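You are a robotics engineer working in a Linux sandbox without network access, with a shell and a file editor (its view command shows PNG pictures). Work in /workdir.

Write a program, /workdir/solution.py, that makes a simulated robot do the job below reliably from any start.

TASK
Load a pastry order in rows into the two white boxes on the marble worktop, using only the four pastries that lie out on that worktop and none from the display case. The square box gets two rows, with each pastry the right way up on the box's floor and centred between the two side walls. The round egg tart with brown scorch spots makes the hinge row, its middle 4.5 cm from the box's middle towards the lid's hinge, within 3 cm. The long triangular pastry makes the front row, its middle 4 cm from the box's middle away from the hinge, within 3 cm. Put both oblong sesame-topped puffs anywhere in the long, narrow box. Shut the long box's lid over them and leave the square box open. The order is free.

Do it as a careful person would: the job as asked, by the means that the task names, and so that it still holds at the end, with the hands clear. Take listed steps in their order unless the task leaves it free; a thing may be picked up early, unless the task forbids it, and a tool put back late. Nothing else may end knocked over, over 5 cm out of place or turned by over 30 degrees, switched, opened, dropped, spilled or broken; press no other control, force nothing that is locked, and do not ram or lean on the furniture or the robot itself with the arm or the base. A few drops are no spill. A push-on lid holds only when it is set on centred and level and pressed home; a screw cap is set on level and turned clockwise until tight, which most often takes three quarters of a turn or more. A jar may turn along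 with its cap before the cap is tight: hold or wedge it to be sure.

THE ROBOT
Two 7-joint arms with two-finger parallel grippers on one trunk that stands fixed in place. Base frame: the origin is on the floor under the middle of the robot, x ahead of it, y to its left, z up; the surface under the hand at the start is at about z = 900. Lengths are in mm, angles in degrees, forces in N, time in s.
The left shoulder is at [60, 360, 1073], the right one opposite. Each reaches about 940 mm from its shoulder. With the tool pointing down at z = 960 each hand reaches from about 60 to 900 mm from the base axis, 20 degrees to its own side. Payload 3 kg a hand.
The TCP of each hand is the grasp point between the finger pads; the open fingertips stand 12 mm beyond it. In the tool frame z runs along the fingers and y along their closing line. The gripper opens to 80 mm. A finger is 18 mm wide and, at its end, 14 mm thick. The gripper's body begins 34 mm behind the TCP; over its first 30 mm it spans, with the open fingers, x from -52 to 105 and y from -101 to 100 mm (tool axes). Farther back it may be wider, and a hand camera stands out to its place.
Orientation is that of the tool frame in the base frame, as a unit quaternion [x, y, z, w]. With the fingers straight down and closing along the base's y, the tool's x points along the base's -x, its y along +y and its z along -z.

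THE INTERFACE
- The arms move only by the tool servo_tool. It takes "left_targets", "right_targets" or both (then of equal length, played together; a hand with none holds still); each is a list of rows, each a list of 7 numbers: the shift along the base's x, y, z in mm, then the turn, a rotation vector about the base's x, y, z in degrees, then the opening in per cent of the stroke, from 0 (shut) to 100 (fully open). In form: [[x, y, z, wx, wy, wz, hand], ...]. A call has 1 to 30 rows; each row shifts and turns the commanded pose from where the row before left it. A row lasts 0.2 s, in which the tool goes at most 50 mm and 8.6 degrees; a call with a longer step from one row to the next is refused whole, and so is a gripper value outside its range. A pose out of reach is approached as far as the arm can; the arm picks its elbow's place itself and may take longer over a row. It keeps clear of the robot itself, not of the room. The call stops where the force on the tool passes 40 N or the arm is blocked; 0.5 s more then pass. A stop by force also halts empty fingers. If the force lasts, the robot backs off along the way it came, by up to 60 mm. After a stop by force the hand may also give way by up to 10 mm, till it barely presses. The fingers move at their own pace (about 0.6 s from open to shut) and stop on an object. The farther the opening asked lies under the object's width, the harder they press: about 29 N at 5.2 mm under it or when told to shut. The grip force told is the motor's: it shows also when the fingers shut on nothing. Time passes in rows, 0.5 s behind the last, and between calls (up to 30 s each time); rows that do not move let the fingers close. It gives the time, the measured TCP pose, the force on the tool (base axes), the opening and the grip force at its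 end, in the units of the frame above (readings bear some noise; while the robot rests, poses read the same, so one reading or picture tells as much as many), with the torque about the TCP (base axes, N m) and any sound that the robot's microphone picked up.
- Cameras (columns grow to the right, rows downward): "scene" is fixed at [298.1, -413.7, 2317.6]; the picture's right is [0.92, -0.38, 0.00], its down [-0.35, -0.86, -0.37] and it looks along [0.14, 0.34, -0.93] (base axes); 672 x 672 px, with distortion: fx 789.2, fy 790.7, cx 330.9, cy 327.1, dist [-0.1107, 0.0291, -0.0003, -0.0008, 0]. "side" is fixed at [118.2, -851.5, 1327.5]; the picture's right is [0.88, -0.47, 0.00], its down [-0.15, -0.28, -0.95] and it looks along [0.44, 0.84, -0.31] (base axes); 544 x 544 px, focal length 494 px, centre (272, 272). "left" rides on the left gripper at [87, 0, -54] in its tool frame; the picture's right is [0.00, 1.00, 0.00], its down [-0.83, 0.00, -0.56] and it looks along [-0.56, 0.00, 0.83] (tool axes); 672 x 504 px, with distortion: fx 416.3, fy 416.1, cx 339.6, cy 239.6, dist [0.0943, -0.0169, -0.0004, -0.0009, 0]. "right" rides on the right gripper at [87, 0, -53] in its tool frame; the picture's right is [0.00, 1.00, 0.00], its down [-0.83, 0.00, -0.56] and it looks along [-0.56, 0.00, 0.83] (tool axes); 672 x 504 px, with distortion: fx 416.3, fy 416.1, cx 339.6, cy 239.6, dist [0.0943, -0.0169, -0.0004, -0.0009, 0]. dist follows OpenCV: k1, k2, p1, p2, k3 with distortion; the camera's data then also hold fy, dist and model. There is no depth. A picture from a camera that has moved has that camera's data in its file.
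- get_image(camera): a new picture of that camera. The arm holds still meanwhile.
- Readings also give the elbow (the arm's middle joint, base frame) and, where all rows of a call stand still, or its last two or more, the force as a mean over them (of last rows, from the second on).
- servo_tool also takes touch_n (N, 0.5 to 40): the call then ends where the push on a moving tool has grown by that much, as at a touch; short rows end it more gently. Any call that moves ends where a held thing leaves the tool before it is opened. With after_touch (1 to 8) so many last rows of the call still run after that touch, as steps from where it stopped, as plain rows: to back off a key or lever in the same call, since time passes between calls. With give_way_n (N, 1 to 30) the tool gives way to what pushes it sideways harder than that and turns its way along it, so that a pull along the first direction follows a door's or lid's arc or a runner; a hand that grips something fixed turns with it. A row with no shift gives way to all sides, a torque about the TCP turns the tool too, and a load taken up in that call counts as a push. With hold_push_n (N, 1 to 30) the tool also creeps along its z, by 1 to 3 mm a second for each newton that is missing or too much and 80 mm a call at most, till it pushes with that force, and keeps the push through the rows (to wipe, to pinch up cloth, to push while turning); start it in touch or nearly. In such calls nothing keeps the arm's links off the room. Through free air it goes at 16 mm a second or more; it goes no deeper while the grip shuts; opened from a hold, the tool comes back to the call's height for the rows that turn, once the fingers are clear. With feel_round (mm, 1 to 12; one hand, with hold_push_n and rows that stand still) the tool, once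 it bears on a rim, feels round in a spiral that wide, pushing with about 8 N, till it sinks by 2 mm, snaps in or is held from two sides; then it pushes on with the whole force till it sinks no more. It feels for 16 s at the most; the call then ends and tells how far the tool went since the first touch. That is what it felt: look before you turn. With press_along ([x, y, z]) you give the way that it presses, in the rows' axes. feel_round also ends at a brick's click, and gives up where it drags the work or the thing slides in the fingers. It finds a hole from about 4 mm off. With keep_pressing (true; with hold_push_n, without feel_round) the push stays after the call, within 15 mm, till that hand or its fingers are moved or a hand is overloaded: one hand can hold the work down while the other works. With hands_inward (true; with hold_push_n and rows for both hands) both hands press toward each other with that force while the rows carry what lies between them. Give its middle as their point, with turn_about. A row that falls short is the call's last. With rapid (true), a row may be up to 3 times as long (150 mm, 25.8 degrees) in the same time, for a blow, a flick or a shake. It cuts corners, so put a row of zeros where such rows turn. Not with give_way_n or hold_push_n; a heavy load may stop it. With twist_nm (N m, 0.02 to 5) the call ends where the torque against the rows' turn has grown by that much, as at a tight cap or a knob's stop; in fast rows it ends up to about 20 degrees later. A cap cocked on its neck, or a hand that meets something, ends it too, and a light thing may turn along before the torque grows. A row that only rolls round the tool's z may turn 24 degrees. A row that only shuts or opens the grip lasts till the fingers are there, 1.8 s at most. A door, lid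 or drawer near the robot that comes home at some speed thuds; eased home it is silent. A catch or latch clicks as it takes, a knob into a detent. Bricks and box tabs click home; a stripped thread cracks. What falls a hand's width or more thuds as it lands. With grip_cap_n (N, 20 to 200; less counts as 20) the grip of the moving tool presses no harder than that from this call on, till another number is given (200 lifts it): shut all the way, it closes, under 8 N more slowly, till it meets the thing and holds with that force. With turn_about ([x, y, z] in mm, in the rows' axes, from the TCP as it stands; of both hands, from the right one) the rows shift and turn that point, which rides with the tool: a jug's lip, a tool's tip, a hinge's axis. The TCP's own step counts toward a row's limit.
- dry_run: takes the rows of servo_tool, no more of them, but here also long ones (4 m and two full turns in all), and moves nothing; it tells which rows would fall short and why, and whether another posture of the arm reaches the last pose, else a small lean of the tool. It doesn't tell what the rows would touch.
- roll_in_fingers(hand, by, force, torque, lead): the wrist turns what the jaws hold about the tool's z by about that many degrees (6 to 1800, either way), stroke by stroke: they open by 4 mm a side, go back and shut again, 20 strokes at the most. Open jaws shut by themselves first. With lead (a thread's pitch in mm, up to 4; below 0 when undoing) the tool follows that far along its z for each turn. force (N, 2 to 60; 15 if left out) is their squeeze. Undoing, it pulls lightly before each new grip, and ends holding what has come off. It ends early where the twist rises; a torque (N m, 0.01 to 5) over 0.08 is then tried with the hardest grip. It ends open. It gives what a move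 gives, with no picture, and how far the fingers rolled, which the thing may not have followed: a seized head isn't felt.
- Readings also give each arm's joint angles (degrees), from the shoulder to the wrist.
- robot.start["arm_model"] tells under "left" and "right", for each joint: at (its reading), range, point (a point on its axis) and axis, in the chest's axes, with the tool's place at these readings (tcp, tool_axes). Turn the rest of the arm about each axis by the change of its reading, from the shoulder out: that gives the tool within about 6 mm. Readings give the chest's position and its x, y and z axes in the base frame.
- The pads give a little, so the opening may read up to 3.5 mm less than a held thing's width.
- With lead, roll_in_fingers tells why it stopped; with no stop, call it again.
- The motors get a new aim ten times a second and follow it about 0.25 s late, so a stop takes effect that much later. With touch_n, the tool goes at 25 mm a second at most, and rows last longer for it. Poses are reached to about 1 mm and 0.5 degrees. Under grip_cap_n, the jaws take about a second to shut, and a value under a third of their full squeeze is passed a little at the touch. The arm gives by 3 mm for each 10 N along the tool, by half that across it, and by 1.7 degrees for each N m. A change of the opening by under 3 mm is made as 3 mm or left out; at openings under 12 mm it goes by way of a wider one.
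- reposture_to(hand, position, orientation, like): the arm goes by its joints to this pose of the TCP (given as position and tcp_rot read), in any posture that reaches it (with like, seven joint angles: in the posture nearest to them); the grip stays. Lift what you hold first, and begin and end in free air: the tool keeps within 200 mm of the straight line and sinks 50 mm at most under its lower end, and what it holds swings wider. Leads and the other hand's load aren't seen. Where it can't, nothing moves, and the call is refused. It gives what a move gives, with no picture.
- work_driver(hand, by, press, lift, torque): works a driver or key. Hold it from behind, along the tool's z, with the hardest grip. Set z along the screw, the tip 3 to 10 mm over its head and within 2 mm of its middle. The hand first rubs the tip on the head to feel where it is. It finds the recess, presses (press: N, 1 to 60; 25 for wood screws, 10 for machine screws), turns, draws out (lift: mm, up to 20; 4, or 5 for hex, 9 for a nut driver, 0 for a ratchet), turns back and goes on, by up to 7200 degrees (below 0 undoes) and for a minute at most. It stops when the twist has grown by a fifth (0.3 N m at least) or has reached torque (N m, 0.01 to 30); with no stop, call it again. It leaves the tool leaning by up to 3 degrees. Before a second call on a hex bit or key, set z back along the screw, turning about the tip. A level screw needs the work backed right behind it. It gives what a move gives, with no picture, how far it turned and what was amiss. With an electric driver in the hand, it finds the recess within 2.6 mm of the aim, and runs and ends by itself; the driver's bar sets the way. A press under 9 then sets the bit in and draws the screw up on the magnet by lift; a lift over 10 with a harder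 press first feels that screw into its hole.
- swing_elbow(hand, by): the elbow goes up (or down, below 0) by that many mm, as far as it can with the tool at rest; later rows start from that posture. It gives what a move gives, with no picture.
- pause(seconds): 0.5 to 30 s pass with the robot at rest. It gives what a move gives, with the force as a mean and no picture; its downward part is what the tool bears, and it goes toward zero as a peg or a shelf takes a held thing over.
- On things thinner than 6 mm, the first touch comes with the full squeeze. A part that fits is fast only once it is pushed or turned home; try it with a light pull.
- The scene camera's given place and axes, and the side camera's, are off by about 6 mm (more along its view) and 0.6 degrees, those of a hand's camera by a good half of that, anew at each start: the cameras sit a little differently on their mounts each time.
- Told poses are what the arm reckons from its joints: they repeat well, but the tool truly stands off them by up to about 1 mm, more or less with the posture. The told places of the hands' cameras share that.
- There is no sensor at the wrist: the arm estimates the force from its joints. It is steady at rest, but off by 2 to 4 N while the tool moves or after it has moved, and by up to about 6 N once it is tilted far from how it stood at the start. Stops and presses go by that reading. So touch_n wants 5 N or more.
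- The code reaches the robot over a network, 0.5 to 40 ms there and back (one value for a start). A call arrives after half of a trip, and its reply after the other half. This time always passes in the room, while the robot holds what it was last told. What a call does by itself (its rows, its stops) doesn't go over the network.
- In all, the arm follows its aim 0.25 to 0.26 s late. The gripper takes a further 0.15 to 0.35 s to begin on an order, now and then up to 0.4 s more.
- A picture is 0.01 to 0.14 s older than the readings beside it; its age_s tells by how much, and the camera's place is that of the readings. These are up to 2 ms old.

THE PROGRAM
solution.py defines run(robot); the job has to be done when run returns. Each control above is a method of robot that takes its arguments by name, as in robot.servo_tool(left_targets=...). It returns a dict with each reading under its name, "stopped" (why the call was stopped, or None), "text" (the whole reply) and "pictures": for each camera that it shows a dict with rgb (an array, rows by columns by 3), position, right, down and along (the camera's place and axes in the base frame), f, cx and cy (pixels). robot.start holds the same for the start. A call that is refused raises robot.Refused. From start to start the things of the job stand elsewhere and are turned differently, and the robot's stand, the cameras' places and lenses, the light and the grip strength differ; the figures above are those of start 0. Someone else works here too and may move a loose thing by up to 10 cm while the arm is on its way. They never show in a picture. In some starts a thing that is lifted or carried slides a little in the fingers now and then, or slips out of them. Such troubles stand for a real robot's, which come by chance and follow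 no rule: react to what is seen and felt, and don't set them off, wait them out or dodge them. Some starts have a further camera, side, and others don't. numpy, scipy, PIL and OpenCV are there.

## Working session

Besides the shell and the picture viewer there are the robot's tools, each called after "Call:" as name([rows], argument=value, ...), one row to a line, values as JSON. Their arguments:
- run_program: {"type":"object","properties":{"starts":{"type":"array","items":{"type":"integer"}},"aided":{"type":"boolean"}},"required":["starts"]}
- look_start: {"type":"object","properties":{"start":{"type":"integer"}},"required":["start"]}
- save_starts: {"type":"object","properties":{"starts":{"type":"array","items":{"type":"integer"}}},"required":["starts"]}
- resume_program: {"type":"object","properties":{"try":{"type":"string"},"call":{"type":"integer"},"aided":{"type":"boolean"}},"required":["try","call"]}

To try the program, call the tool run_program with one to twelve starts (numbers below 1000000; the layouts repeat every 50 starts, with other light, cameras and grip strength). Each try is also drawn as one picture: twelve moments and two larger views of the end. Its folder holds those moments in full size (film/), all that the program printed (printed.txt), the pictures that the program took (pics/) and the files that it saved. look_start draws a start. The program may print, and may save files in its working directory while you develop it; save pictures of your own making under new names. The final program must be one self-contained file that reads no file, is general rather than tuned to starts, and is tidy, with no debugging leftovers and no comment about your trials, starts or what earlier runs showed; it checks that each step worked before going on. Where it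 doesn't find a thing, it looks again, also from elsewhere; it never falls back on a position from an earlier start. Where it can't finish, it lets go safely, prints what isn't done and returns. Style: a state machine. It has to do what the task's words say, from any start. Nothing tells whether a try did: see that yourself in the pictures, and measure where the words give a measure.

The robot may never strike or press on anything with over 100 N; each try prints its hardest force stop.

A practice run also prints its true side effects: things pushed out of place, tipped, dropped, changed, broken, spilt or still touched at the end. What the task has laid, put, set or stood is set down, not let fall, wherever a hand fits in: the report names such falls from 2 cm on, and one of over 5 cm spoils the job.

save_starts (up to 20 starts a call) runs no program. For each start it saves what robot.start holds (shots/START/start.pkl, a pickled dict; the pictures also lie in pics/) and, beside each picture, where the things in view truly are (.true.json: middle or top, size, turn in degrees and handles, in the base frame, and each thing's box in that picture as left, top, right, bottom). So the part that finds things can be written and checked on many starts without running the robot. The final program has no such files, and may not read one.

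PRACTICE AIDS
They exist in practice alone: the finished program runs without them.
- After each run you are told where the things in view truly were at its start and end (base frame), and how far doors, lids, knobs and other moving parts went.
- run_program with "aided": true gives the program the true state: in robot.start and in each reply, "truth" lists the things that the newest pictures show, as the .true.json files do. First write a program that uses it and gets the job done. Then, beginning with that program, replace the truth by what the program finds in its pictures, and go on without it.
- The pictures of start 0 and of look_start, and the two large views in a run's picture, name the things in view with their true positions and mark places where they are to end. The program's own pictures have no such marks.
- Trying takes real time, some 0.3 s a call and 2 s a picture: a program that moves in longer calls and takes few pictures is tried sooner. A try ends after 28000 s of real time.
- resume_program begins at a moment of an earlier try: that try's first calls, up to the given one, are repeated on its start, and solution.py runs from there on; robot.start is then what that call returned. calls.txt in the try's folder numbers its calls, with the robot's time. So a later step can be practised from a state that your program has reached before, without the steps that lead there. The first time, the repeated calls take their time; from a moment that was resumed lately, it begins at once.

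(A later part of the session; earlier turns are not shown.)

```bash
cd /workdir && cat src/g_job.py
```

```text
def plan_stroke(arms, box, tips, slack, alongs, obstacles):
    """An arm and the poses in which its fingertips, side by side along the hinge, pass points in a box's frame."""
    options = []
    for arm, along, turn, lean in itertools.product(arms, alongs, (90, -90), (0, -15, 15, 30)):
        first = arm.wound(np.r_[box.at(along, 0), box.place[2] + turn, lean * turn / 90, 0])
        poses = np.array([np.r_[tip, first[3:]] for tip in placed(np.add(tips, [along, 0, 0]), box.place)])
        cost = tightness((arm.clearance(poses, STROKE_GAP, obstacles) + slack).min()) + abs(along) / 20 + abs(lean) / 10
        options.append((cost + arm.winding(first) ** 2 + norm(first[:3] - arm.shoulder) / 500, arm, poses))
    cost, arm, poses = min(options, key=lambda option: option[0])
    if cost == np.inf:
        raise Trouble(f"no room for a hand at the {box.name}")
    return arm, poses


def plan_shutting(top, arms):
    """The stroke that sweeps the long box's lid down from behind."""
    box = top.long
    sweep = [(box.lid, 16, 45), (box.lid, 16, 0)] + [(angle, 1.5, 0) for angle in np.linspace(box.lid, 0, 11)]
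    tips = [box.hinge + np.array([0, -LID_LEVER, off]) @ spin((1, 0, 0), angle) + [0, 8, 10 + rise] for angle, off, rise in sweep]
    return plan_stroke(arms, box, tips, [-4] * (len(tips) - 2) + [8, 8], (0, -25, 25, -55, 55), top.obstacles(box))


def plan_drawing(top, arms):
    """The stroke that draws the square box forward by the inside of its front wall."""
    tips = [(0, y - top.square.half_depth, z) for y, z in ((20, 110), (20, 50), (11 - DRAW, 50), (20 - DRAW, 50))]
    return plan_stroke(arms, top.square, tips, [0, 0, 12, 12], (0,), top.obstacles())


# ---------------------------------------------------------------- the job

ORDER = (SESAME, SESAME, TRIANGLE, TART)
ROWS = {TART: 45.0, TRIANGLE: -42.0}
LID_LEVER, LID_SHUT, DRAW, STROKE_GAP = 88.0, 4, 33.0, 34.0
EASY, AWKWARD = 16, 24


class State(Enum):
    SURVEY = auto()
    MEASURE = auto()
    CHOOSE = auto()
    MAKE_ROOM = auto()
    APPROACH = auto()
    GRIP = auto()
    SLIDE = auto()
    CARRY = auto()
    SET_DOWN = auto()
    PUT_BACK = auto()
    RELEASE = auto()
    LOCATE = auto()
    SHUT = auto()
    CHECK = auto()
    RECOVER = auto()
    FINISH = auto()
    END = auto()


PATIENCE = {State.SURVEY: 5, State.CHOOSE: 50, State.CHECK: 4, State.RECOVER: 8}


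class Job:
    """The state machine. Each state is a method that does one step, checks it and names the next state."""

    def __init__(self, robot):
        self.robot, self.top = robot, Worktop()
        self.arms = [Arm(robot, hand) for hand in HANDS]
        self.views, self.trail, self.visits = [], [], Counter()
        self.move = self.load = self.failed = None
        self.box_in_doubt = False

    def run(self):
        state = State.SURVEY
        while state is not State.END:
            self.visits[state] += 1
            if self.visits[state] > PATIENCE.get(state, math.inf):
                state = State.FINISH
            try:
                state = getattr(self, state.name.lower())()
            except Exception as trouble:  # Whatever went wrong, the hands must still let go and come clear.
                print(f"{state.name}: {trouble}")
                self.failed, state = state, State.END if state is State.FINISH else State.RECOVER

    # ------------------------------------------------------------ moving

    def park(self, arm):
        if norm(arm.aim - arm.lookout(45)) > 20:
            if self.top.pastries:
                self.travel(arm, arm.lookout(45), alone=False)
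            else:
                arm.swing(arm.lookout(45))

    def travel(self, arm, goal, alone=True):
        for other in self.arms:
            if alone and other is not arm:
                self.park(other)
        obstacles = self.top.obstacles()
        for pose in self.top.route(arm, arm.aim, goal, obstacles)[1:]:
            arm.glide(pose, obstacles)

    def carrying_stops(self):
        """The poses at which a lifted pastry is looked at on its way; one comes just short of each box wall."""
        move = self.move
        start, goal = way_out(move.pick.pose)[2], way_out(move.put.pose, move.boxed)[2]
        way = between(self.top.route(move.pick.arm, start, goal, self.top.obstacles(move.pastry), self.load), 170, 90)
        stops = [shifted(move.pick.pose, 16 * UP), start]
        for leg in zip(way, way[1:]):
            poses = between(leg, 8, 90)
            near = np.any([box.covers(poses[:, :3], 55) for box in self.top.boxes], axis=0)
            stops += [pose for pose in poses[:-1][near[1:] > near[:-1]] if norm(pose - leg[0]) > 30] + [leg[1]]
        return stops

    def bring(self, pose):
        """Take the held pastry to a pose: exactly straight when low, and by the joints in free air."""
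        arm = self.move.pick.arm
        if min(arm.aim[2], pose[2]) < TABLE + 65:
            arm.go(pose, GENTLE * 1.5)
        else:
            arm.glide(pose, self.top.obstacles(self.move.pastry), self.load)

    def stroke(self, arm, poses, touch):
        """Pass the fingertips through poses, easing into the last, and rise. Tells whether nothing stopped them."""
        self.travel(arm, poses[0])
        arm.jaws(STROKE_GAP)
        stopped = any(arm.follow(pose, speed, touch) for pose, speed in zip(poses[1:], [GENTLE] * (len(poses) - 2) + [8]))
        arm.go(shifted(arm.aim, 50 * UP), BRISK)
        return not stopped

    def withdraw(self):
        """Set down what is held right where the hand is, and take both hands up out of the way."""
        if self.load:
            arm, self.load = self.move.pick.arm, None
            with suppress(self.robot.Refused):
                arm.lower(at_height(arm.aim, self.move.pick.pose[2] + FLOOR), GENTLE)
                arm.jaws(self.move.grip.release)
            self.move.pastry.expect(np.r_[arm.tcp[:2], self.move.pastry.place[2]])
        for arm in self.arms:
            with suppress(Trouble, self.robot.Refused):
                if arm.tcp[2] < TABLE + 65:
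                    arm.jaws(min(arm.asked + 10, OPEN))
                    arm.follow(way_out(arm.aim)[2], GENTLE, 2 * TOUCH)
                self.park(arm)

    def setback(self, state):
        """Note that the move failed, so that the next plan prefers another hold."""
        self.move.pastry.failures.append(self.move.pick)
        return state

    # ------------------------------------------------------------ looking

    def inspect(self, points, distances, views, lowest=TABLE):
        arm, pose = self.top.viewpoint(self.arms, points, distances, views, lowest)
        self.travel(arm, pose)
        arm.jaws(OPEN)
        return arm.look()

    def go_round(self, box, distances, lowest=TABLE):
        views = []
        for _ in range(3):
            views.append(self.inspect(placed(box.wire(0, 15)[0], box.place), distances, views, lowest))
        return views

    def measure_box(self, box, distances, lowest=TABLE):
        """Update a box's place from new views all round it. Gives the views."""
        views = self.go_round(box, distances, lowest)
        place, rating = box.fit(views, box.place, self.top.others(box))
        if rating < 0.35:
            place, rating = box.search(views, box.place - 250, box.place + 250, self.top.others(box))
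        if rating < 0.25:
            raise Trouble(f"the {box.name} is not in sight")
        self.top.move_box(box, place)
        return views

    def confirm_box(self, box, view, least=0.24):
        """Refine a box's place from one close view. Tells whether it stands about where it was thought to."""
        place, rating = box.fit([view], box.place, self.top.others(box), blurs=(2.0, 0.8), pull=0.003)
        if rating > 0.24:
            self.top.move_box(box, place)
        return rating > least

    def sight(self, pastry, view, within, least=0.35):
        """Update the pastry's place from a view. Tells whether it was there to be seen."""
        others = [p.place for p in self.top.pastries if p is not pastry]
        fits = [(*s.fit(form, pastry.place, within), s.weight, form)
                for s in silhouettes(view, self.top.boxes) for form in (pastry.shape, pastry.shape.upturned)]
        fits = [fit for fit in fits if fit[1] > (least if fit[3] is pastry.form else 0.6)
                and all(math.dist(fit[0][:2], other[:2]) > 30 for other in others)]
        if fits:
            place, _, weight, pastry.form = max(fits, key=lambda fit: fit[1])
            pastry.see(place, weight)
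        return bool(fits)

    def glimpse(self, pastry, view):
        """Whether a view that shows too little of the pastry's outline at least has it where it should be."""
        skin = pastry.skin
        shown = view.shows(view.free, skin) & ~self.top.hides(skin, view.eye)
        return (shown & view.shows(view.baked, skin)).mean() > max(0.68 * shown.mean(), 0.1)

    def take_stock(self):
        """Find the pastries and the clutter in the views; what lies under the shut lid stays as it is."""
        covered = [p for p in self.top.pastries if self.lid_is_shut() and p.shape is SESAME]
        found = find_pastries(self.views, self.top.boxes, ORDER[len(covered):])
        for pastry, known in itertools.product(found, self.top.pastries):
            if norm(pastry.foot - known.foot) < 30:
                pastry.failures = known.failures
        self.top.pastries = covered + found
        self.top.chart(self.views)

    def holds_well(self, view):
        return self.move.pick.arm.holds() and self.load.track(view, self.top) and self.load.steady

    # ------------------------------------------------------------ progress

    def box_for(self, pastry):
        return self.top.long if pastry.shape is SESAME else self.top.square

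    def inside(self, pastry):
        return self.box_for(pastry).covers(pastry.foot, -15)

    def packed(self, pastry, within=None):
        if pastry.shape is SESAME:
            return self.inside(pastry)
        off = math.dist(pastry.place[:2], self.top.square.at(0, ROWS[pastry.shape])[:2])
        return off < (within or (18 if pastry.shape is TART else 11)) and not pastry.misturned

    def lid_is_shut(self):
        return self.top.long.lid <= LID_SHUT

    def plan(self, pastries):
        """The next move for any of some pastries of one kind, or None."""
        planners, moves = [Planner(self.top, self.arms, pastry) for pastry in pastries], []
        for planner in planners:
            if self.inside(planner.pastry) and (nudge := planner.nudge(self.top.square.at(0, ROWS[planner.shape]))):
                return nudge
        for way in (Planner.direct, Planner.staging):
            if all(move.cost > EASY for move in moves):
                moves += filter(None, map(way, planners))
        return min(moves, key=lambda move: move.cost, default=None)

    def room_would_help(self, pastries):
        """Whether the square box can be drawn forward, and that makes an awkward or impossible move easier."""
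        box, place, cost = self.top.square, self.top.square.place, self.move.cost if self.move else np.inf
        if not pastries or cost < AWKWARD or self.visits[State.MAKE_ROOM]:
            return False
        around = self.top.obstacles(box)
        around = around[~box.covers(around, 1)]
        self.top.move_box(box, box.forward(DRAW))
        move = not box.covers(around, 8).any() and self.top.supports(box.place, 60) and self.plan(pastries)
        self.top.move_box(box, place)
        return bool(move) and move.cost < cost - 6

    # ------------------------------------------------------------ states

    def survey(self):
        """Look over the whole worktop from high up with both hands' cameras."""
        views, turn = {}, 7 * (self.visits[State.SURVEY] - 1)
        for arm in self.arms:
            self.park(arm)
            arm.jaws(OPEN)
        for arm in self.arms:
            views[arm] = arm.pan([arm.lookout(angle + turn) for angle in (-35, -5, 25, 55, 80 - turn)])
            if not arm.mount.any():
                arm.mount[0] = camera_shift(views[arm][:3])
        places = np.array([p.place[:2] for p in find_pastries(sum(views.values(), []), (), ORDER) + self.top.pastries])
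        if len(places) == 0:
            raise Trouble("no pastry in sight")
        for arm in self.arms:
            poses = [arm.lookout(angle + turn, from_behind=True) for angle in (-35, -10, 15, 40, 65)]
            views[arm] += arm.pan([pose for pose in poses if norm(places - pose[:2]).min() < 300])
            arm.mount[1] += camera_turn(views[arm])
        self.views = sum(views.values(), [])
        for i, box in enumerate(self.top.boxes[:1 if self.lid_is_shut() else 2]):
            place, _ = box.search(self.views, places.min(0) - 250, places.max(0) + 350, self.top.boxes[:i])
            if place is None:
                raise Trouble(f"the {box.name} is not in sight")
            box.place = place
        self.take_stock()
        return State.MEASURE

    def measure(self):
        """Take a closer look at the open boxes, and count the pastries."""
        for box in self.top.boxes[:1 if self.lid_is_shut() else 2]:
            self.views += self.measure_box(box, (300, 380), lowest=TABLE + 250)
        self.take_stock()
        self.views = []
        return State.CHOOSE if len(self.top.pastries) == len(ORDER) or self.visits[State.SURVEY] > 2 else State.SURVEY

    def choose(self):
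        """Plan the next step: the puffs, the lid over them, the front row, and then the hinge row."""
        puffs = sum(pastry.shape is SESAME and self.packed(pastry) for pastry in self.top.pastries)
        if puffs == ORDER.count(SESAME) and not self.lid_is_shut() and self.visits[State.SHUT] < 3:
            return State.SHUT
        for shape in dict.fromkeys(ORDER):
            pastries = [p for p in self.top.pastries
                        if p.shape is shape and not self.packed(p) and not p.misturned and len(p.failures) < 12]
            self.move = self.plan(pastries)
            if self.room_would_help(pastries):
                return State.MAKE_ROOM
            if self.move:
                return State.APPROACH
        return State.CHECK

    def make_room(self):
        """Draw the square box forward a little, so that its lid overhangs less of what is behind it."""
        box = self.top.square
        if self.stroke(*plan_drawing(self.top, self.arms), TOUCH + 3):
            self.top.move_box(box, box.forward(DRAW))
        self.measure_box(box, (260, 320))
        return State.CHOOSE

    def approach(self):
        """Come down over the pastry in stages, each time looking whether it is where the hand is going."""
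        move, arm, stage = self.move, self.move.pick.arm, 2
        planner = Planner(self.top, self.arms, move.pastry)
        self.travel(arm, way_out(move.pick.pose)[stage])
        arm.jaws(move.grip.wide)
        for _ in range(8):
            before, view = move.pick.pose, arm.look()
            seen = self.sight(move.pastry, view, *((110, 0.35) if stage == 2 else (20, 0.22))) or self.glimpse(move.pastry, view)
            pick = seen and planner.pick(arm, move.grip, move.pick.hold, near=before)
            if not pick or norm(pick.pose - before) > (25 if stage == 2 else 8):
                arm.go(way_out(before)[2], BRISK)
                return self.setback(State.CHOOSE if seen else State.LOCATE)
            move.pick = pick
            stage -= norm(pick.pose - before) < 3 * stage
            arm.go(way_out(pick.pose)[max(stage, 1)], BRISK)
            if stage == 0:
                return State.GRIP if move.grip.means is Means.LIFT else State.SLIDE
        raise Trouble(f"the {move.pastry.shape.name} does not stay in one place")

    def grip(self):
        """Centre the pastry between the fingers, take hold of it and note how it looks there."""
        move, arm, pastry = self.move, self.move.pick.arm, self.move.pastry
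        if not arm.lower(move.pick.pose, GENTLE):
            return self.setback(State.RELEASE)
        arm.jaws(move.grip.snug)
        seated = arm.wedge(move.grip.holding + pastry.oversize)
        if not seated or arm.pinch() < 0.6:
            pastry.oversize = np.clip(pastry.oversize + (-2 if seated else 1), -6, 3)
            return self.setback(State.RELEASE)
        across = heading(arm.pose[3] + 90)
        foot = np.r_[pastry.place[:2], floor_at(pastry.place, self.top.boxes)]
        self.load = Load(pastry.form, foot + across * ((arm.tcp - foot) @ across), pastry.place[2], arm.look())
        self.trail = [move.pick.pose]
        return State.CARRY

    def slide(self):
        """Push the pastry along, or draw it with the fingertips resting lightly on its top."""
        move, arm = self.move, self.move.pick.arm
        if move.grip.means is Means.DRAG:
            touch, ready = 2 * TOUCH, arm.lower(shifted(move.pick.pose, 11 * UP), GENTLE) and arm.bear_down(2.5, 18)
        else:
            touch, ready = TOUCH, arm.lower(move.pick.pose, GENTLE)
        if not ready or not arm.lower(at_height(move.put.pose, arm.aim[2]), GENTLE, touch):
            return self.setback(State.RELEASE)
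        move.pastry.expect(move.put.place)
        arm.go(shifted(arm.aim, -move.grip.run_up(move.put.place)), GENTLE)
        return State.RELEASE

    def carry(self):
        """Lift the pastry and take it to over its new place, seeing on the way that it comes along."""
        move, arm = self.move, self.move.pick.arm
        for i, pose in enumerate(self.carrying_stops()):
            if i > 0:
                if not self.holds_well(arm.look()):
                    return State.PUT_BACK
                self.trail.insert(0, arm.aim)
            move.pastry.expect(move.place_under((arm.aim + pose) / 2))
            self.bring(pose)
        return State.SET_DOWN

    def set_down(self):
        """Lower the pastry in two stages, allowing for where the box stands and how the fingers hold it now."""
        move, arm, box = self.move, self.move.pick.arm, self.box_for(self.move.pastry)
        move.pastry.expect(move.put.place)
        for rise in (30, 0):
            view = arm.look()
            if not self.holds_well(view):
                return State.PUT_BACK
            # One close view may show too little of a box; it is doubted only until it has been measured anew.
            moved = rise and move.boxed and not self.confirm_box(box, view, 0.16) and not move.pastry.failures
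            pose = self.load.pose_for(move.pastry.place, floor_at(move.put.place, self.top.boxes), move.put.pose)
            self.trail.insert(0, arm.aim)
            arm.go(at_height(pose, arm.aim[2]), GENTLE)
            if moved or not arm.lower(shifted(pose, rise * UP), GENTLE):
                self.box_in_doubt = move.boxed
                return State.PUT_BACK
        return State.RELEASE

    def put_back(self):
        """Set down a pastry that cannot go on: close by if there is room, else back along the way it came."""
        move, arm = self.move, self.move.pick.arm
        planner, way = Planner(self.top, self.arms, move.pastry), []
        while arm.holds():
            if not way and len(self.trail) > 2 and not self.box_in_doubt:
                way = planner.landing(move, self.load)
            poses = way or self.trail
            pose = poses.pop(0)
            move.pastry.expect(move.place_under((arm.aim + pose) / 2))
            if not poses:
                arm.lower(shifted(pose, 3 * UP), GENTLE / 2)
                break
            self.bring(pose)
        move.pastry.oversize -= 0.6 * (move.pastry.oversize > -2)
        return self.setback(State.RELEASE)

    def release(self):
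        """Open the fingers and rise clear of the pastry."""
        move, arm = self.move, self.move.pick.arm
        arm.jaws(move.grip.release)
        self.load = None
        if arm.tcp[2] < TABLE + 65:
            for pose in way_out(arm.aim, self.inside(move.pastry))[1:]:
                arm.go(pose, BRISK)
        return State.LOCATE

    def locate(self):
        """See where the pastry lies now, from up to three sides, and whether its box has stayed put."""
        pastry, box, views = self.move.pastry, self.box_for(self.move.pastry), []
        if self.box_in_doubt:
            self.box_in_doubt = False
            self.measure_box(box, (260, 320))
        for distances in ((200, 260), (300, 380), (300, 380)):
            views.append(self.inspect(pastry.skin, distances, views))
            if self.inside(pastry) and len(views) == 1 and not self.confirm_box(box, views[0]):
                self.measure_box(box, (260, 320))
            if self.sight(pastry, views[-1], 130):
                return State.CHOOSE
        return State.SURVEY

    def shut(self):
        """Sweep the long box's lid down with the fingertips, and see how far it went."""
        box, others = self.top.long, [self.top.square]
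        if self.visits[State.SHUT] == 1:
            box.lid = box.raised_lid(self.measure_box(box, (220, 280)), others)
        self.stroke(*plan_shutting(self.top, self.arms), TOUCH + 3 * self.visits[State.SHUT])
        views = self.go_round(box, (220, 280))
        angle = box.lowered_lid(views)
        box.lid = box.raised_lid(views, others) if angle is None else angle
        return State.CHOOSE

    def check(self):
        """Measure both rows in the square box once more."""
        rows = [p for p in self.top.pastries if p.shape in ROWS and self.packed(p)]
        views = self.measure_box(self.top.square, (260, 320))
        for pastry in rows:
            clearest = sorted(views, key=lambda view: self.top.hides(pastry.skin, view.eye).mean())
            if not any(self.sight(pastry, view, 60) for view in clearest):
                return State.SURVEY
        return State.FINISH if all(map(self.packed, rows)) else State.CHOOSE

    def recover(self):
        """After a fault, put back what is held, clear the hands and look at everything afresh."""
        if self.load and self.failed is not State.PUT_BACK:
            return State.PUT_BACK
        self.withdraw()
        return self.setback(State.SURVEY) if self.move else State.SURVEY

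    def finish(self):
        self.withdraw()
        undone = Counter(ORDER) - Counter(p.shape for p in self.top.pastries if self.packed(p, within=28))
        for shape, count in undone.items():
            print(f"Not done: {count} {shape.name} not in its place.")
        if not self.lid_is_shut():
            print("Not done: the long box's lid is not shut.")
        return State.END


def run(robot):
    Job(robot).run()
```

```bash
cd /workdir && cat src/f_plan.py
```

```text
# ---------------------------------------------------------------- the worktop

class Load:
    """A pastry in the hand: its pose in the tool frame, and the pattern that it showed when gripped."""

    BLURS = (9.0, 2.5)

    def __init__(self, shape, foot, yaw, view):
        self.shape = shape
        self.origin, self.axes = (foot - view.tcp) @ view.axes, view.axes.T @ spin(UP, yaw)
        self.seat, self.level, self.recognised = self.origin, self.axes[:, 2], True
        pixels = np.argwhere(cv2.erode(view.free, disc(12))[::8, ::8])[:, ::-1] * 8
        points = (view.eye - foot + view.rays(pixels)[:, None] * np.arange(25, 170)[:, None]) @ spin(UP, yaw)
        distances = np.maximum(shape.distance(points), 0)
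        near = (distances.min(1) < 8) & (sample(cv2.dilate(view.baked, disc(14)), pixels) > 0)
        if near.sum() < 50:
            raise Trouble(f"the {shape.name} does not show between the fingers")
        self.points = points[near, distances[near].argmin(1)]
        self.pattern = {blur: sample(view.detail(blur), pixels[near]) for blur in self.BLURS}

    @property
    def steady(self):
        """Whether the pastry has neither tilted nor sunk much since it was gripped."""
        return self.level @ self.axes[:, 2] > math.cos(math.radians(14)) and (self.seat - self.origin) @ self.level < 9

    def distance(self, points):
        """Least distance from points in the tool frame; a pastry that looks different may have swung down."""
        least = self.shape.distance((points - self.origin) @ self.axes).min()
        if not self.recognised:
            least = min(least, rod_distance(points, np.zeros(3), self.level * (8 - self.shape.size[0] / 2)).min() - 28)
        return least

    def track(self, view, top):
        """Follow the pastry's slide and tilt between the fingers. Tells whether it is still seen there."""
        details = {blur: view.detail(blur) for blur in self.BLURS}
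        shown = np.flatnonzero(~top.hides((self.points @ self.axes.T + self.origin) @ view.axes.T + view.tcp - 4 * UP, view.eye))

        def moved(changes):
            turns = spin((0, 1, 0), changes[:, 3]) @ spin(UP, changes[:, 4])
            return changes[:, :3] + turns @ self.origin, turns @ self.axes

        def rate(changes, blur, chosen=shown):
            origins, axes = moved(changes)
            pixels = view.pixel((self.points[chosen] @ axes.transpose(0, 2, 1) + origins[:, None]) @ view.axes.T + view.tcp)
            seen, pattern = sample(details[blur], pixels), self.pattern[blur][chosen]
            return seen @ pattern / (norm(seen) * norm(pattern) + 1e-6) - abs(changes).sum(1) / 400

        coarse, fine = self.BLURS
        seeds = np.array(list(itertools.product(range(-16, 17, 2), (-2, 0, 2), range(0, 13, 2), range(-24, 25, 4), (0,))), float)
        seed = best_of(lambda c: rate(c, coarse, shown[::1 + len(shown) // 300]), seeds)
        rough, likeness = climb(lambda c: rate(c, coarse), seed, [1, 1, 1, 2, 2], 2)
        exact, rating = max((climb(lambda c: rate(c, fine), start, [0.4, 0.4, 0.4, 0.8, 0.8], 2) for start in (rough, 0 * rough)),
                            key=lambda fit: fit[1])
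        self.recognised = rating > 0.4 or likeness > 0.75
        if self.recognised:
            (self.origin,), (self.axes,) = moved((exact if rating > 0.4 else rough)[None])
        return self.recognised

    def pose_for(self, place, floor, like):
        """The hand's pose, leaning like the given one, that sets the pastry down at a place."""
        pose = like.copy()
        if self.shape is not TART:
            pose[3] += wrap(place[2] - bearing(tool_axes(pose) @ self.axes[:, 0]), 180)
        middle = self.shape.size[2] / 2 * UP
        pose[:3] = np.r_[place[:2], floor + 1] + middle - tool_axes(pose) @ (self.origin + self.axes @ middle)
        pose[2] = max(pose[2], like[2])
        return pose


def lattice(start, goal, pitch, spread):
    """Poses all round two given ones, turned like them or in between; with a spread, also beyond them and upright."""
    turns = list(between([start, goal], np.inf, pitch / 1.5)[:, 3:])
    if spread:
        turns += [turn * [1, 0, 0] for turn in turns] + [end[3:] + [side * spread, 0, 0] for end in (start, goal) for side in (-1, 1)]
    spots = [level_grid(np.minimum(start, goal) - 220, np.maximum(start, goal) + 250, pitch, z) for z in (105, 200, 270, 355)]
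    exits = [shifted(end, far * way) for end in (start, goal) for far in (30, 70, 120, 180)
             for way in (UP, *(heading(end[3] + turn) for turn in range(0, 360, 45)))]
    return np.array(exits + [(*spot, *turn) for spot in np.reshape(spots, (-1, 3)) for turn in turns])


class Worktop:
    """What is known to be where, and the ways for a hand to move among it."""

    def __init__(self):
        self.square, self.long = Box("square box", 180, 180, 50, 115), Box("long box", 190, 100, 52, 98)
        self.boxes = (self.square, self.long)
        self.pastries = []
        self.clutter = np.zeros((0, 3))
        self.feet = np.zeros((0, 3))
        self.ahead = 0.0

    def find_wall(self, views):
        """Direction and distance of the wall, from the dark joint along its foot."""
        grid = level_grid(self.feet.min(0) - 100, self.feet.max(0) + 450, 4, 0)
        dark, looks = np.zeros((2, *grid.shape[:2]))
        for view in views:
            seen = view.shows(view.free, grid)
            dark += seen * np.tanh(sample(cv2.morphologyEx(view.shade, cv2.MORPH_BLACKHAT, disc(5)), view.pixel(grid)) / 0.3)
            looks += seen
        lines = []
        for ahead in bearing(self.feet.min(0) + self.feet.max(0)) + np.arange(-40, 40, 0.4):
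            front = (self.feet @ heading(ahead)).min()
            steps = np.maximum((grid @ heading(ahead) - front - 400) // 4, 0).astype(int).ravel()
            profile = np.bincount(steps, dark.ravel()) / (np.bincount(steps, looks.ravel()) + 300)
            contrast = profile[5:-4] - np.maximum(profile[1:-8], profile[9:])
            lines.append((contrast.max(), ahead, front + 422 + 4 * contrast.argmax()))
        return max(lines)[1:]

    def chart(self, views):
        """Note where there surely is worktop, what else stands on it, and the wall behind."""
        frames = [placed(box.wire(box.lid, 10)[0], box.place) for box in self.boxes]
        things = np.vstack([p.skin for p in self.pastries] + frames)
        self.feet = np.vstack([self.feet, things[things[:, 2] < TABLE + 5]])
        self.ahead, wall = self.find_wall(views)
        wall = max(wall - 15, (things @ heading(self.ahead)).max() + 60)
        found = [placed(np.array([(wall, y, z) for y in range(-800, 800, 30) for z in range(0, 400, 30)]), (0, 0, self.ahead))]
        low, high = self.feet.min(0) - 300, self.feet.max(0) + 300
        found += [self.carve(views, [view.dark | view.baked for view in views], level_grid(low, high, 6, z), 3) for z in (30, 55, 80)]
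        found += [self.carve(views, [view.red for view in views], level_grid(low, high, 6, z), 0) for z in (12, 26)]
        found = np.vstack(found)
        self.clutter = found[(KDTree(things).query(found)[0] > 15) & ~np.any([box.covers(found, 5) for box in self.boxes], axis=0)
                             & (found @ heading(self.ahead) > (self.feet @ heading(self.ahead)).min() - 40)]

    def carve(self, views, masks, grid, least):
        """The outline of the points that nearly all views show within their masks, less the known pastries."""
        points = grid.reshape(-1, 3)
        looks, hits = np.zeros((2, len(points)))
        for view, mask in zip(views, masks):
            mask = cv2.dilate(mask, disc(2))
            for pastry in self.pastries:
                cv2.fillConvexPoly(mask, cv2.convexHull(np.int32(view.pixel(pastry.skin).clip(-2000, 2000))), 0)
            seen = view.shows(view.free, points) & ~self.square.hides(points, view.eye) & ~self.long.hides(points, view.eye)
            looks += seen
            hits += seen & view.shows(mask, points)
        solid = cv2.morphologyEx(np.uint8(hits > 0.74 * looks).reshape(grid.shape[:2]), cv2.MORPH_OPEN, disc(least))
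        return grid[solid > cv2.erode(solid, disc(1))]

    def move_box(self, box, place):
        """Take a box to stand at another place, and with it what lies inside."""
        for pastry in self.pastries:
            if box.covers(pastry.foot, -15):
                spot = placed(box.local(pastry.foot)[None], place)[0]
                pastry.expect(np.r_[spot[:2], pastry.place[2] + wrap(place[2] - box.place[2])])
        box.place = place

    def others(self, box):
        return [other for other in self.boxes if other is not box]

    def hides(self, points, eye):
        """Which of the points of one thing the boxes or the clutter hide from the eye."""
        near = self.clutter[rod_distance(self.clutter, points.mean(0), eye) < 100]
        return np.any([*(box.hides(points, eye) for box in self.boxes), *(rod_distance(near[:, None], points, eye) < 11)], axis=0)

    def supports(self, places, margin):
        """Whether places lie on the worktop by a margin: near where things were seen, and not in front of them all."""
        feet, spots = (points[..., :2] @ spin(UP, self.ahead)[:2, :2] for points in (self.feet, places))
        return np.minimum(spots - feet.min(0) + [0, 130], feet.max(0) - spots + [90, 130]).min(-1) > margin

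    def obstacles(self, without=None):
        """Points of all that a hand must keep off, but for one pastry or for one box's lid."""
        parts = [self.clutter] + [p.skin for p in self.pastries if p is not without]
        return np.vstack(parts + [box.skin(box.panels(box.lid)[:4 if box is without else 6]) for box in self.boxes])

    def route(self, arm, start, goal, obstacles, load=None):
        """Poses that lead from start to goal in straight lines; a load stays low and over the worktop."""
        ends = np.array([start, goal])
        own = np.maximum(arm.clearance(ends, arm.gap, obstacles, load), -8)

        def clear(poses):
            needed = (own - 2 + norm(poses[:, None, :3] - ends[:, :3]) / 12).min(1)
            return arm.clearance(poses, arm.gap, obstacles, load) >= np.minimum(needed, 16)

        def cheapest(poses, reach, toll):
            poses = np.vstack([ends, poses])
            tree = KDTree(poses * [1, 1, 1, 1.5, 1.5, 1.5])
            legs = tree.sparse_distance_matrix(tree, reach, output_type="coo_matrix")
            risks = self.risk(poses[:, :3]) if load else np.ones(len(poses))
            legs.data = (legs.data + toll) * (risks[legs.row] + risks[legs.col])
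            return poses[cheapest_path(legs.tocsr(), lambda a, b: clear(between(poses[[a, b]], 18, 8)[1:]).all())]

        path = cheapest(np.zeros((0, 6)), np.inf, 1)
        for pitch, spread in ((90, 0), (55, 0), (55, 40))[bool(load):]:
            if len(path) == 0:
                poses = lattice(start, goal, pitch, spread)
                path = cheapest(poses[clear(poses)], 2 * pitch + 5, 5)
        if len(path) == 0:
            raise Trouble(f"no free way for the {arm.hand} hand")
        return cheapest(path[1:-1], np.inf, 60)

    def risk(self, points):
        """How bad it would be to lose a pastry at each of the points."""
        return (points[:, 2] - TABLE) / 200 + 3 * ~self.supports(points, 0) + sum(0.3 * box.covers(points, 30) for box in self.boxes)

    def viewpoint(self, arms, points, distances, views, lowest):
        """The arm and pose that best show the points, from another side than the given views do."""
        middle, obstacles, options = points.mean(0), self.obstacles(), []
        for arm in arms:
            poses = np.array([(0, 0, 0, yaw, pitch, 0) for yaw in range(0, 360, 30) for pitch in (-15, 5, 25)], float)
            poses = np.array([arm.wound(shifted(pose, middle - tool_axes(pose) @ (CAMERA + GAZE * distance)))
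                              for pose in poses for distance in distances])
            for pose in poses[(arm.clearance(poses, OPEN, obstacles) > 25) & (poses[:, 2] > lowest)]:
                axes = tool_axes(pose)
                eye = pose[:3] + axes @ CAMERA
                fresh = min([norm(axes @ GAZE - view.frame[2]) for view in views] + [0.6])
                effort = norm(pose - arm.aim) / 4000 + norm(eye - middle) / 1000
                options.append((fresh - self.hides(points, eye).mean() - effort, arm, pose))
        if not options:
            raise Trouble("no place to look from")
        return max(options, key=lambda option: option[0])[1:]


# ---------------------------------------------------------------- plans

class Means(Enum):
    LIFT = auto()
    PUSH = auto()
    DRAG = auto()


@dataclass(frozen=True)
class Grip:
    """Where the fingers go in a pastry's frame, their openings, and the heights, turns and leans that will do."""
    means: Means
    x: float
    y: float
    heights: tuple
    wide: float
    release: float
    snug: float = 0
    holding: float = 0
    turns: tuple = (0, 180)
    rolls: tuple = (0,)

    @cached_property
    def holds(self):
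        """(cost, (pitch, roll)), the surest hold first."""
        return sorted((abs(pitch) / 6 + abs(roll), (pitch, roll)) for pitch in PITCHES for roll in self.rolls)

    def pose(self, place, z, turn, hold):
        return np.r_[placed(np.array([[self.x, self.y, 0]]), place)[0, :2], z, place[2] + turn, hold]

    def run_up(self, place):
        """How the fingers travel before a push meets the pastry."""
        return 6.0 * heading(place[2] + self.turns[0]) * (self.means is Means.PUSH)


def pushing(shape, way, gap=34):
    """The grip in which the sides of both fingers touch a pastry to push it that way."""
    faces = np.array([(9, side * (gap / 2 + y), 0) for side in (-1, 1) for y in (0, 12)]) @ spin(UP, -way)
    back = next(d for d in range(120, 0, -1) if shape.beyond((faces - d * heading(way))[:, :2]).min() < 0)
    return Grip(Means.PUSH, *(-back * heading(way))[:2], (22, 27), gap, gap, turns=(way, way + 180))


PITCHES = (0, -5, -9, -13, -18, -25, -33, 8, 16, 25, 33, 42, 52)
ROLLS, ALL_ROUND = (0, -5, 5, -10, 10), tuple(range(0, 360, 15))
LIFTS = {SESAME: Grip(Means.LIFT, 0, 0, (20, 23), wide=52, release=52, snug=47, holding=41.6, rolls=ROLLS),
         TART: Grip(Means.LIFT, 0, 0, (21, 24), wide=80, release=77, snug=73, holding=65.3, turns=ALL_ROUND),
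         TRIANGLE: Grip(Means.LIFT, -6, 0, (14, 16), wide=80, release=77, snug=75, holding=64.8, turns=(3.5, 183.5), rolls=ROLLS[:3])}
PUSHES = {SESAME: [pushing(SESAME, way) for way in (90, -90)] + [pushing(SESAME, way, 20) for way in (0, 180)],
          TART: [pushing(TART, way) for way in range(0, 360, 45)],
          TRIANGLE: [pushing(TRIANGLE, way) for way in (90, -90)]}
DRAGS = {SESAME: Grip(Means.DRAG, 0, 0, (44,), wide=20, release=20),
         TART: Grip(Means.DRAG, 0, 0, (40,), wide=24, release=24, turns=ALL_ROUND),
         TRIANGLE: Grip(Means.DRAG, 0, -8, (44,), wide=16, release=16, turns=ALL_ROUND)}


def way_out(pose, boxed=False):
    """The poses by which a hand rises from a pastry; it looks from the last of them."""
    return np.array([pose, shifted(pose, 30 * UP), shifted(pose, 30 * UP + (55 * UP if boxed else -40 * tool_axes(pose)[:, 2]))])


def tightness(room):
    return np.where(room < 0.5, np.inf, np.maximum(9 - room, 0) ** 2 / 8)


@dataclass
class Stand:
    """A hand's pose at a pastry that lies at a place."""
    cost: float
    arm: Arm
    hold: tuple
    pose: np.ndarray
    place: np.ndarray


@dataclass
class Move:
    """A pastry's move, into its box (boxed) or to another place; the cost includes the moves that must follow."""
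    cost: float
    pastry: Pastry
    grip: Grip
    pick: Stand
    put: Stand
    boxed: bool

    def place_under(self, pose):
        """The place over which the pastry is while the hand has this pose."""
        return self.pick.place + (pose - self.pick.pose)[[0, 1, 3]]


class Planner:
    """Finds the next move for one pastry."""

    def __init__(self, top, arms, pastry):
        self.top, self.arms, self.pastry, self.shape = top, arms, pastry, pastry.shape
        self.grip, self.obstacles = LIFTS[pastry.shape], top.obstacles(pastry)

    @cached_property
    def targets(self):
        """Free places in its box at which the pastry may be set down, each with a cost."""
        if self.shape is SESAME:
            box, options = self.top.long, [(side * x, 0, 90, abs(x - 37) / 4) for side in (-1, 1) for x in (37, 40, 33)]
        elif self.shape is TART:
            box, options = self.top.square, [(x, y, 90, abs(x) / 2 + (45 - y) / 3) for x in (0, -8, 8) for y in (45, 40, 35)]
        else:
            box, options = self.top.square, [(0, -21, turn, 0) for turn in (0, 180)]
        places = [(np.r_[box.at(x, y)[:2], box.place[2] + turn], cost) for x, y, turn, cost in options]
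        return [(place, cost) for place, cost in places if self.elbow_room(place) > 0]

    def stand(self, arm, grip, hold, places, gap, boxed=False, near=None):
        """The cheapest way to stand at any of the places with this hold, or None."""
        turns = [turn for turn in grip.turns if not boxed or abs(wrap(turn, 180)) < 20]
        heights = grip.heights[0] + np.arange(0, 10, 3) if boxed else grip.heights
        options = [(cost + (z - heights[0]) / 2, arm.wound(grip.pose(place, floor_at(place, self.top.boxes) + z, turn, hold)), place)
                   for (place, cost), turn, z in itertools.product(places, turns, heights)]
        if near is not None:
            options = [min(options, key=lambda option: norm(option[1] - near))]
        costs, poses, places = map(np.array, zip(*options))
        if norm(poses[:, :2] - arm.shoulder[:2]).min() > 880:
            return None
        room = arm.clearance(poses, gap, self.obstacles)
        costs = costs + np.array([arm.winding(pose) for pose in poses]) ** 4 + (30 - room) / 40
        costs += sum(abs(poses[:, 3] - failed.pose[3]) < 40 for failed in self.pastry.failures if failed.arm is arm and not boxed)
        best, limit = None, np.inf
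        for i in np.argsort(costs + tightness(room)):
            if costs[i] + tightness(room[i]) >= limit:
                break
            way = way_out(poses[i], boxed)
            cost = costs[i] + tightness(arm.clearance(between(way, 14, 10), gap, self.obstacles).min())
            if cost < limit and not boxed:
                cost += self.blindness(way[0 if grip.means is Means.LIFT else 1], places[i])
            if cost < limit:
                best, limit = Stand(cost, arm, hold, poses[i], places[i]), cost
        return best

    def blindness(self, pose, place):
        """The cost of the boxes hiding the pastry's near half from the hand's camera."""
        skin, eye = placed(self.shape.skin, place), pose[:3] + tool_axes(pose) @ CAMERA
        hidden = self.top.hides(skin[np.argsort(norm(skin - eye))[:len(skin) // 2]], eye).mean()
        return 20 * hidden ** 2 if hidden < 0.5 else np.inf

    def pick(self, arm, grip, hold, near=None):
        place = self.pastry.place - grip.run_up(self.pastry.place)
        return self.stand(arm, grip, hold, [(place, 0)], grip.wide, near=near)

    def put(self, arm, hold):
        return self.stand(arm, self.grip, hold, self.targets, self.grip.release, boxed=True)

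    def cheapest(self, grip, stand, spread):
        """What stand(arm, hold) gives for the holds that cost at most a spread more than each arm's best."""
        found = []
        for arm in self.arms:
            limit = np.inf
            for cost, hold in grip.holds:
                cost += 2 * sum(failed.arm is arm and failed.hold == hold for failed in self.pastry.failures)
                if cost < limit and (option := stand(arm, hold)):
                    option.cost += cost
                    limit = min(limit, option.cost + spread)
                    found.append(option)
        return sorted(found, key=lambda option: option.cost)

    @cached_property
    def puts(self):
        return self.cheapest(self.grip, self.put, 4) if self.targets else []

    def direct(self):
        """The move that brings the pastry into its box in one go, or None."""
        best, limit = None, np.inf
        for put in self.puts:
            if put.cost < limit and (pick := self.pick(put.arm, self.grip, put.hold)) and pick.cost + put.cost < limit:
                limit = pick.cost + put.cost
                best = Move(limit, self.pastry, self.grip, pick, put, True)
        return best

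    def slide(self, grip, pick, place, margin):
        """The move that slides the pastry straight to a place, or None if something is in the way."""
        turn = pick.pose[3] - pick.place[2]
        start, end = (grip.pose(p, pick.pose[2], turn, pick.hold) for p in (self.pastry.place, place))
        room = pick.arm.clearance(between([start, *way_out(end)], 12, 6), grip.release, self.obstacles).min()
        gaps = [self.elbow_room(p) for p in np.linspace(self.pastry.place, place, 12)]
        if room > 0.5 and min(gaps) > min(gaps[0] - 1, margin):
            put = Stand(tightness(room) + 3 * (grip.means is Means.DRAG), pick.arm, pick.hold, end, place)
            return Move(pick.cost + put.cost, self.pastry, grip, pick, put, False)
        return None

    def elbow_room(self, place):
        low = self.obstacles[self.obstacles[:, 2] < TABLE + 40]
        return self.shape.beyond(((low - np.r_[place[:2], 0]) @ spin(UP, place[2]))[:, :2]).min()

    def landing(self, move, load):
        """The poses that take the carried pastry down to the nearest roomy spot; none if there is no such spot."""
        arm, options = move.pick.arm, []
        for far, way in [(0, 0), *itertools.product((30, 60, 90, 130), range(0, 360, 30))]:
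            over = shifted(arm.aim, far * heading(way))
            place = move.place_under(over)
            room, floor = self.elbow_room(place), floor_at(place, self.top.boxes)
            if room > 7 and self.top.supports(place, 20):
                down = at_height(over, move.pick.pose[2] + floor - floor_at(move.pick.place, self.top.boxes))
                cost = far + 3 * max(25 - room, 0) + 15 * (floor - TABLE)
                options += [(cost, [shifted(arm.aim, 40 * UP), shifted(over, 40 * UP), down]),
                            (cost + 60, [over, down])] if far else [(cost, [down])]
        for _, poses in sorted(options, key=lambda option: option[0]):
            if arm.clearance(between([arm.aim, *poses], 14, 10)[1:], self.grip.release, self.obstacles, load).min() > 0.5:
                return poses
        return []

    def nudge(self, spot):
        """The move that pushes the pastry, which lies in its box, up to a spot; or None."""
        place = self.pastry.place
        grip = max(PUSHES[self.shape], key=lambda g: g.run_up(place) @ (spot - self.pastry.foot))
        picks = self.cheapest(grip, lambda arm, hold: self.pick(arm, grip, hold), 1)
        goal = np.r_[spot[:2], place[2] + wrap(self.top.square.place[2] - place[2], 180) * (self.shape is TRIANGLE)]
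        return next(filter(None, (self.slide(grip, pick, goal, -3) for pick in picks)), None)

    def staging(self):
        """A move to a place on the worktop from where the pastry can go into its box, or None."""
        start = self.pastry.place
        puts = [put for arm in self.arms for put in [p for p in self.puts if p.arm is arm][:4]]
        grips = [self.grip, *PUSHES[self.shape], DRAGS[self.shape]]
        picks = [(grip, pick) for grip in grips
                 for pick in self.cheapest(grip, lambda arm, hold, g=grip: self.pick(arm, g, hold), 1)[:3]]
        steps = [(far / 40 + abs(turn) / 20, far * heading(start[2] + way) + turn * UP)
                 for far in (25, 45, 70, 100, 130, 170, 220, 280) for way in range(0, 360, 15)
                 for turn in ((0,) if self.shape is TART else (0, -20, 20, -45, 45, 90))]
        best, limit = None, np.inf
        for cost, step in sorted(steps, key=lambda s: s[0]) if puts and picks else ():
            place = start + step
            if cost + min(p.cost for p in puts) + min(p.cost for _, p in picks) >= limit:
                break
            if not self.top.supports(place, 20) or self.elbow_room(place) < 12:
                continue
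            onward = [(put, self.stand(put.arm, self.grip, put.hold, [(place, 0)], self.grip.wide + 10)) for put in puts]
            cost += min((put.cost + 3 * pick.cost for put, pick in onward if pick), default=np.inf)
            for grip, pick in picks:
                if cost + pick.cost >= limit:
                    continue
                if grip.means is Means.LIFT:
                    put = self.stand(pick.arm, grip, pick.hold, [(place, 0)], grip.release)
                    move = put and Move(pick.cost + put.cost, self.pastry, grip, pick, put, False)
                else:
                    ahead = grip.means is Means.DRAG or abs(wrap(bearing(step) - bearing(grip.run_up(start)))) < 16
                    move = ahead and step[2] == 0 and self.slide(grip, pick, place, 4)
                if move and cost + move.cost < limit:
                    move.cost += cost
                    best, limit = move, move.cost
        return best
```

```bash
cd /workdir && cat dev/mk dev/sub.py dev/rep.py dev/lg; awk 'length>130 {print FILENAME": "FNR": "length}' src/*.py
```

```text
#!/bin/sh
# usage: dev/mk ["python overrides"]  -> solution.py with dev wrapper ; dev/mk final -> clean
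cd /workdir
if [ "$1" = final ]; then cat src/*.py > solution.py; else cat src/*.py dev/wrap.py > solution.py; printf 'QUICK=USE_TRUTH=False\nEXTRA_LOOKS=()\n%s\n' "$1" >> solution.py; fi
python dev/lint.py; cd /tmp && python -c "exec(open('/workdir/solution.py').read())" && echo built
def sub(f,a,b):
    f='/workdir/'+f
    s=open(f).read();assert s.count(a)==1,(f,s.count(a),a);open(f,'w').write(s.replace(a,b,1))
def cut(f,a,b,new):
    s=open('/workdir/'+f).read();i=s.index(a);j=s.index(b,i);open('/workdir/'+f,'w').write(s[:i]+new+s[j:])
"""short report of runs: python dev/rep.py 020"""
import sys,glob,re
for d in sorted(glob.glob(f'/workdir/runs/{sys.argv[1]}*'),key=lambda d:int(d.split('start')[1])):
    L=open(d+'/out.txt').read().split('\n');o=[]
    for l in L:
        w=l.split()
        if not w: continue
        if w[0] in('SURVEY','PUT_BACK','RECOVER','MAKE_ROOM','SHUT','CHECK'): o.append(w[0]+'@'+w[2])
        elif w[0]=='move': m=re.search(r'move (...).*? (boxed|LIFT|PUSH|DRAG) (.)\w+ (\(.*?\)) cost (\S+) (\S+)',l);o.append(f"{m[1]}{'' if m[2]=='boxed' else m[2]}:{m[3]}{m[4].replace(' ','')}c{float(m[5])+float(m[6]):.0f}")
        elif w[0] in('sight','track','in_place','sink') and w[2]=='False': o.append('!'+w[0]+w[1])
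        elif w[0]=='lid': o.append('lid'+w[2]+w[3])
        elif w[0]=='STOP' and 'left the' not in l and 'held' not in l: o.append('stop')
        elif w[0]=='SOUND': o.append('thud')
        elif w[0].endswith(':') or w[0] in('Not','Traceback'): o.append('<'+l[:110]+'>')
        elif w[0]=='END': o.append(f't{float(w[4]):.0f} cpu{float(w[6]):.0f} '+''.join(w[8:9]))
    print(d.split('/')[-1],' '.join(o))
#!/bin/sh
# dev/lg RUN from to : log lines between call numbers
python3 - "$@" <<'P'
import sys,re
d,a,b=sys.argv[1],int(sys.argv[2]),int(sys.argv[3]);n=0
for l in open(f'/workdir/runs/{d}/out.txt'):
    m=re.search(r'(?:call |[#>~])(\d+)',l)
    if m: n=int(m[1])
    if a<=n<=b and not(len(sys.argv)>4 and l.startswith('    ')): print(re.sub(' +',' ',l.rstrip())[:170])
P
src/c_box.py: 128: 134
src/e_arm.py: 116: 141
src/f_plan.py: 74: 134
src/f_plan.py: 118: 134
src/f_plan.py: 192: 133
src/f_plan.py: 258: 134
src/f_plan.py: 324: 133
```

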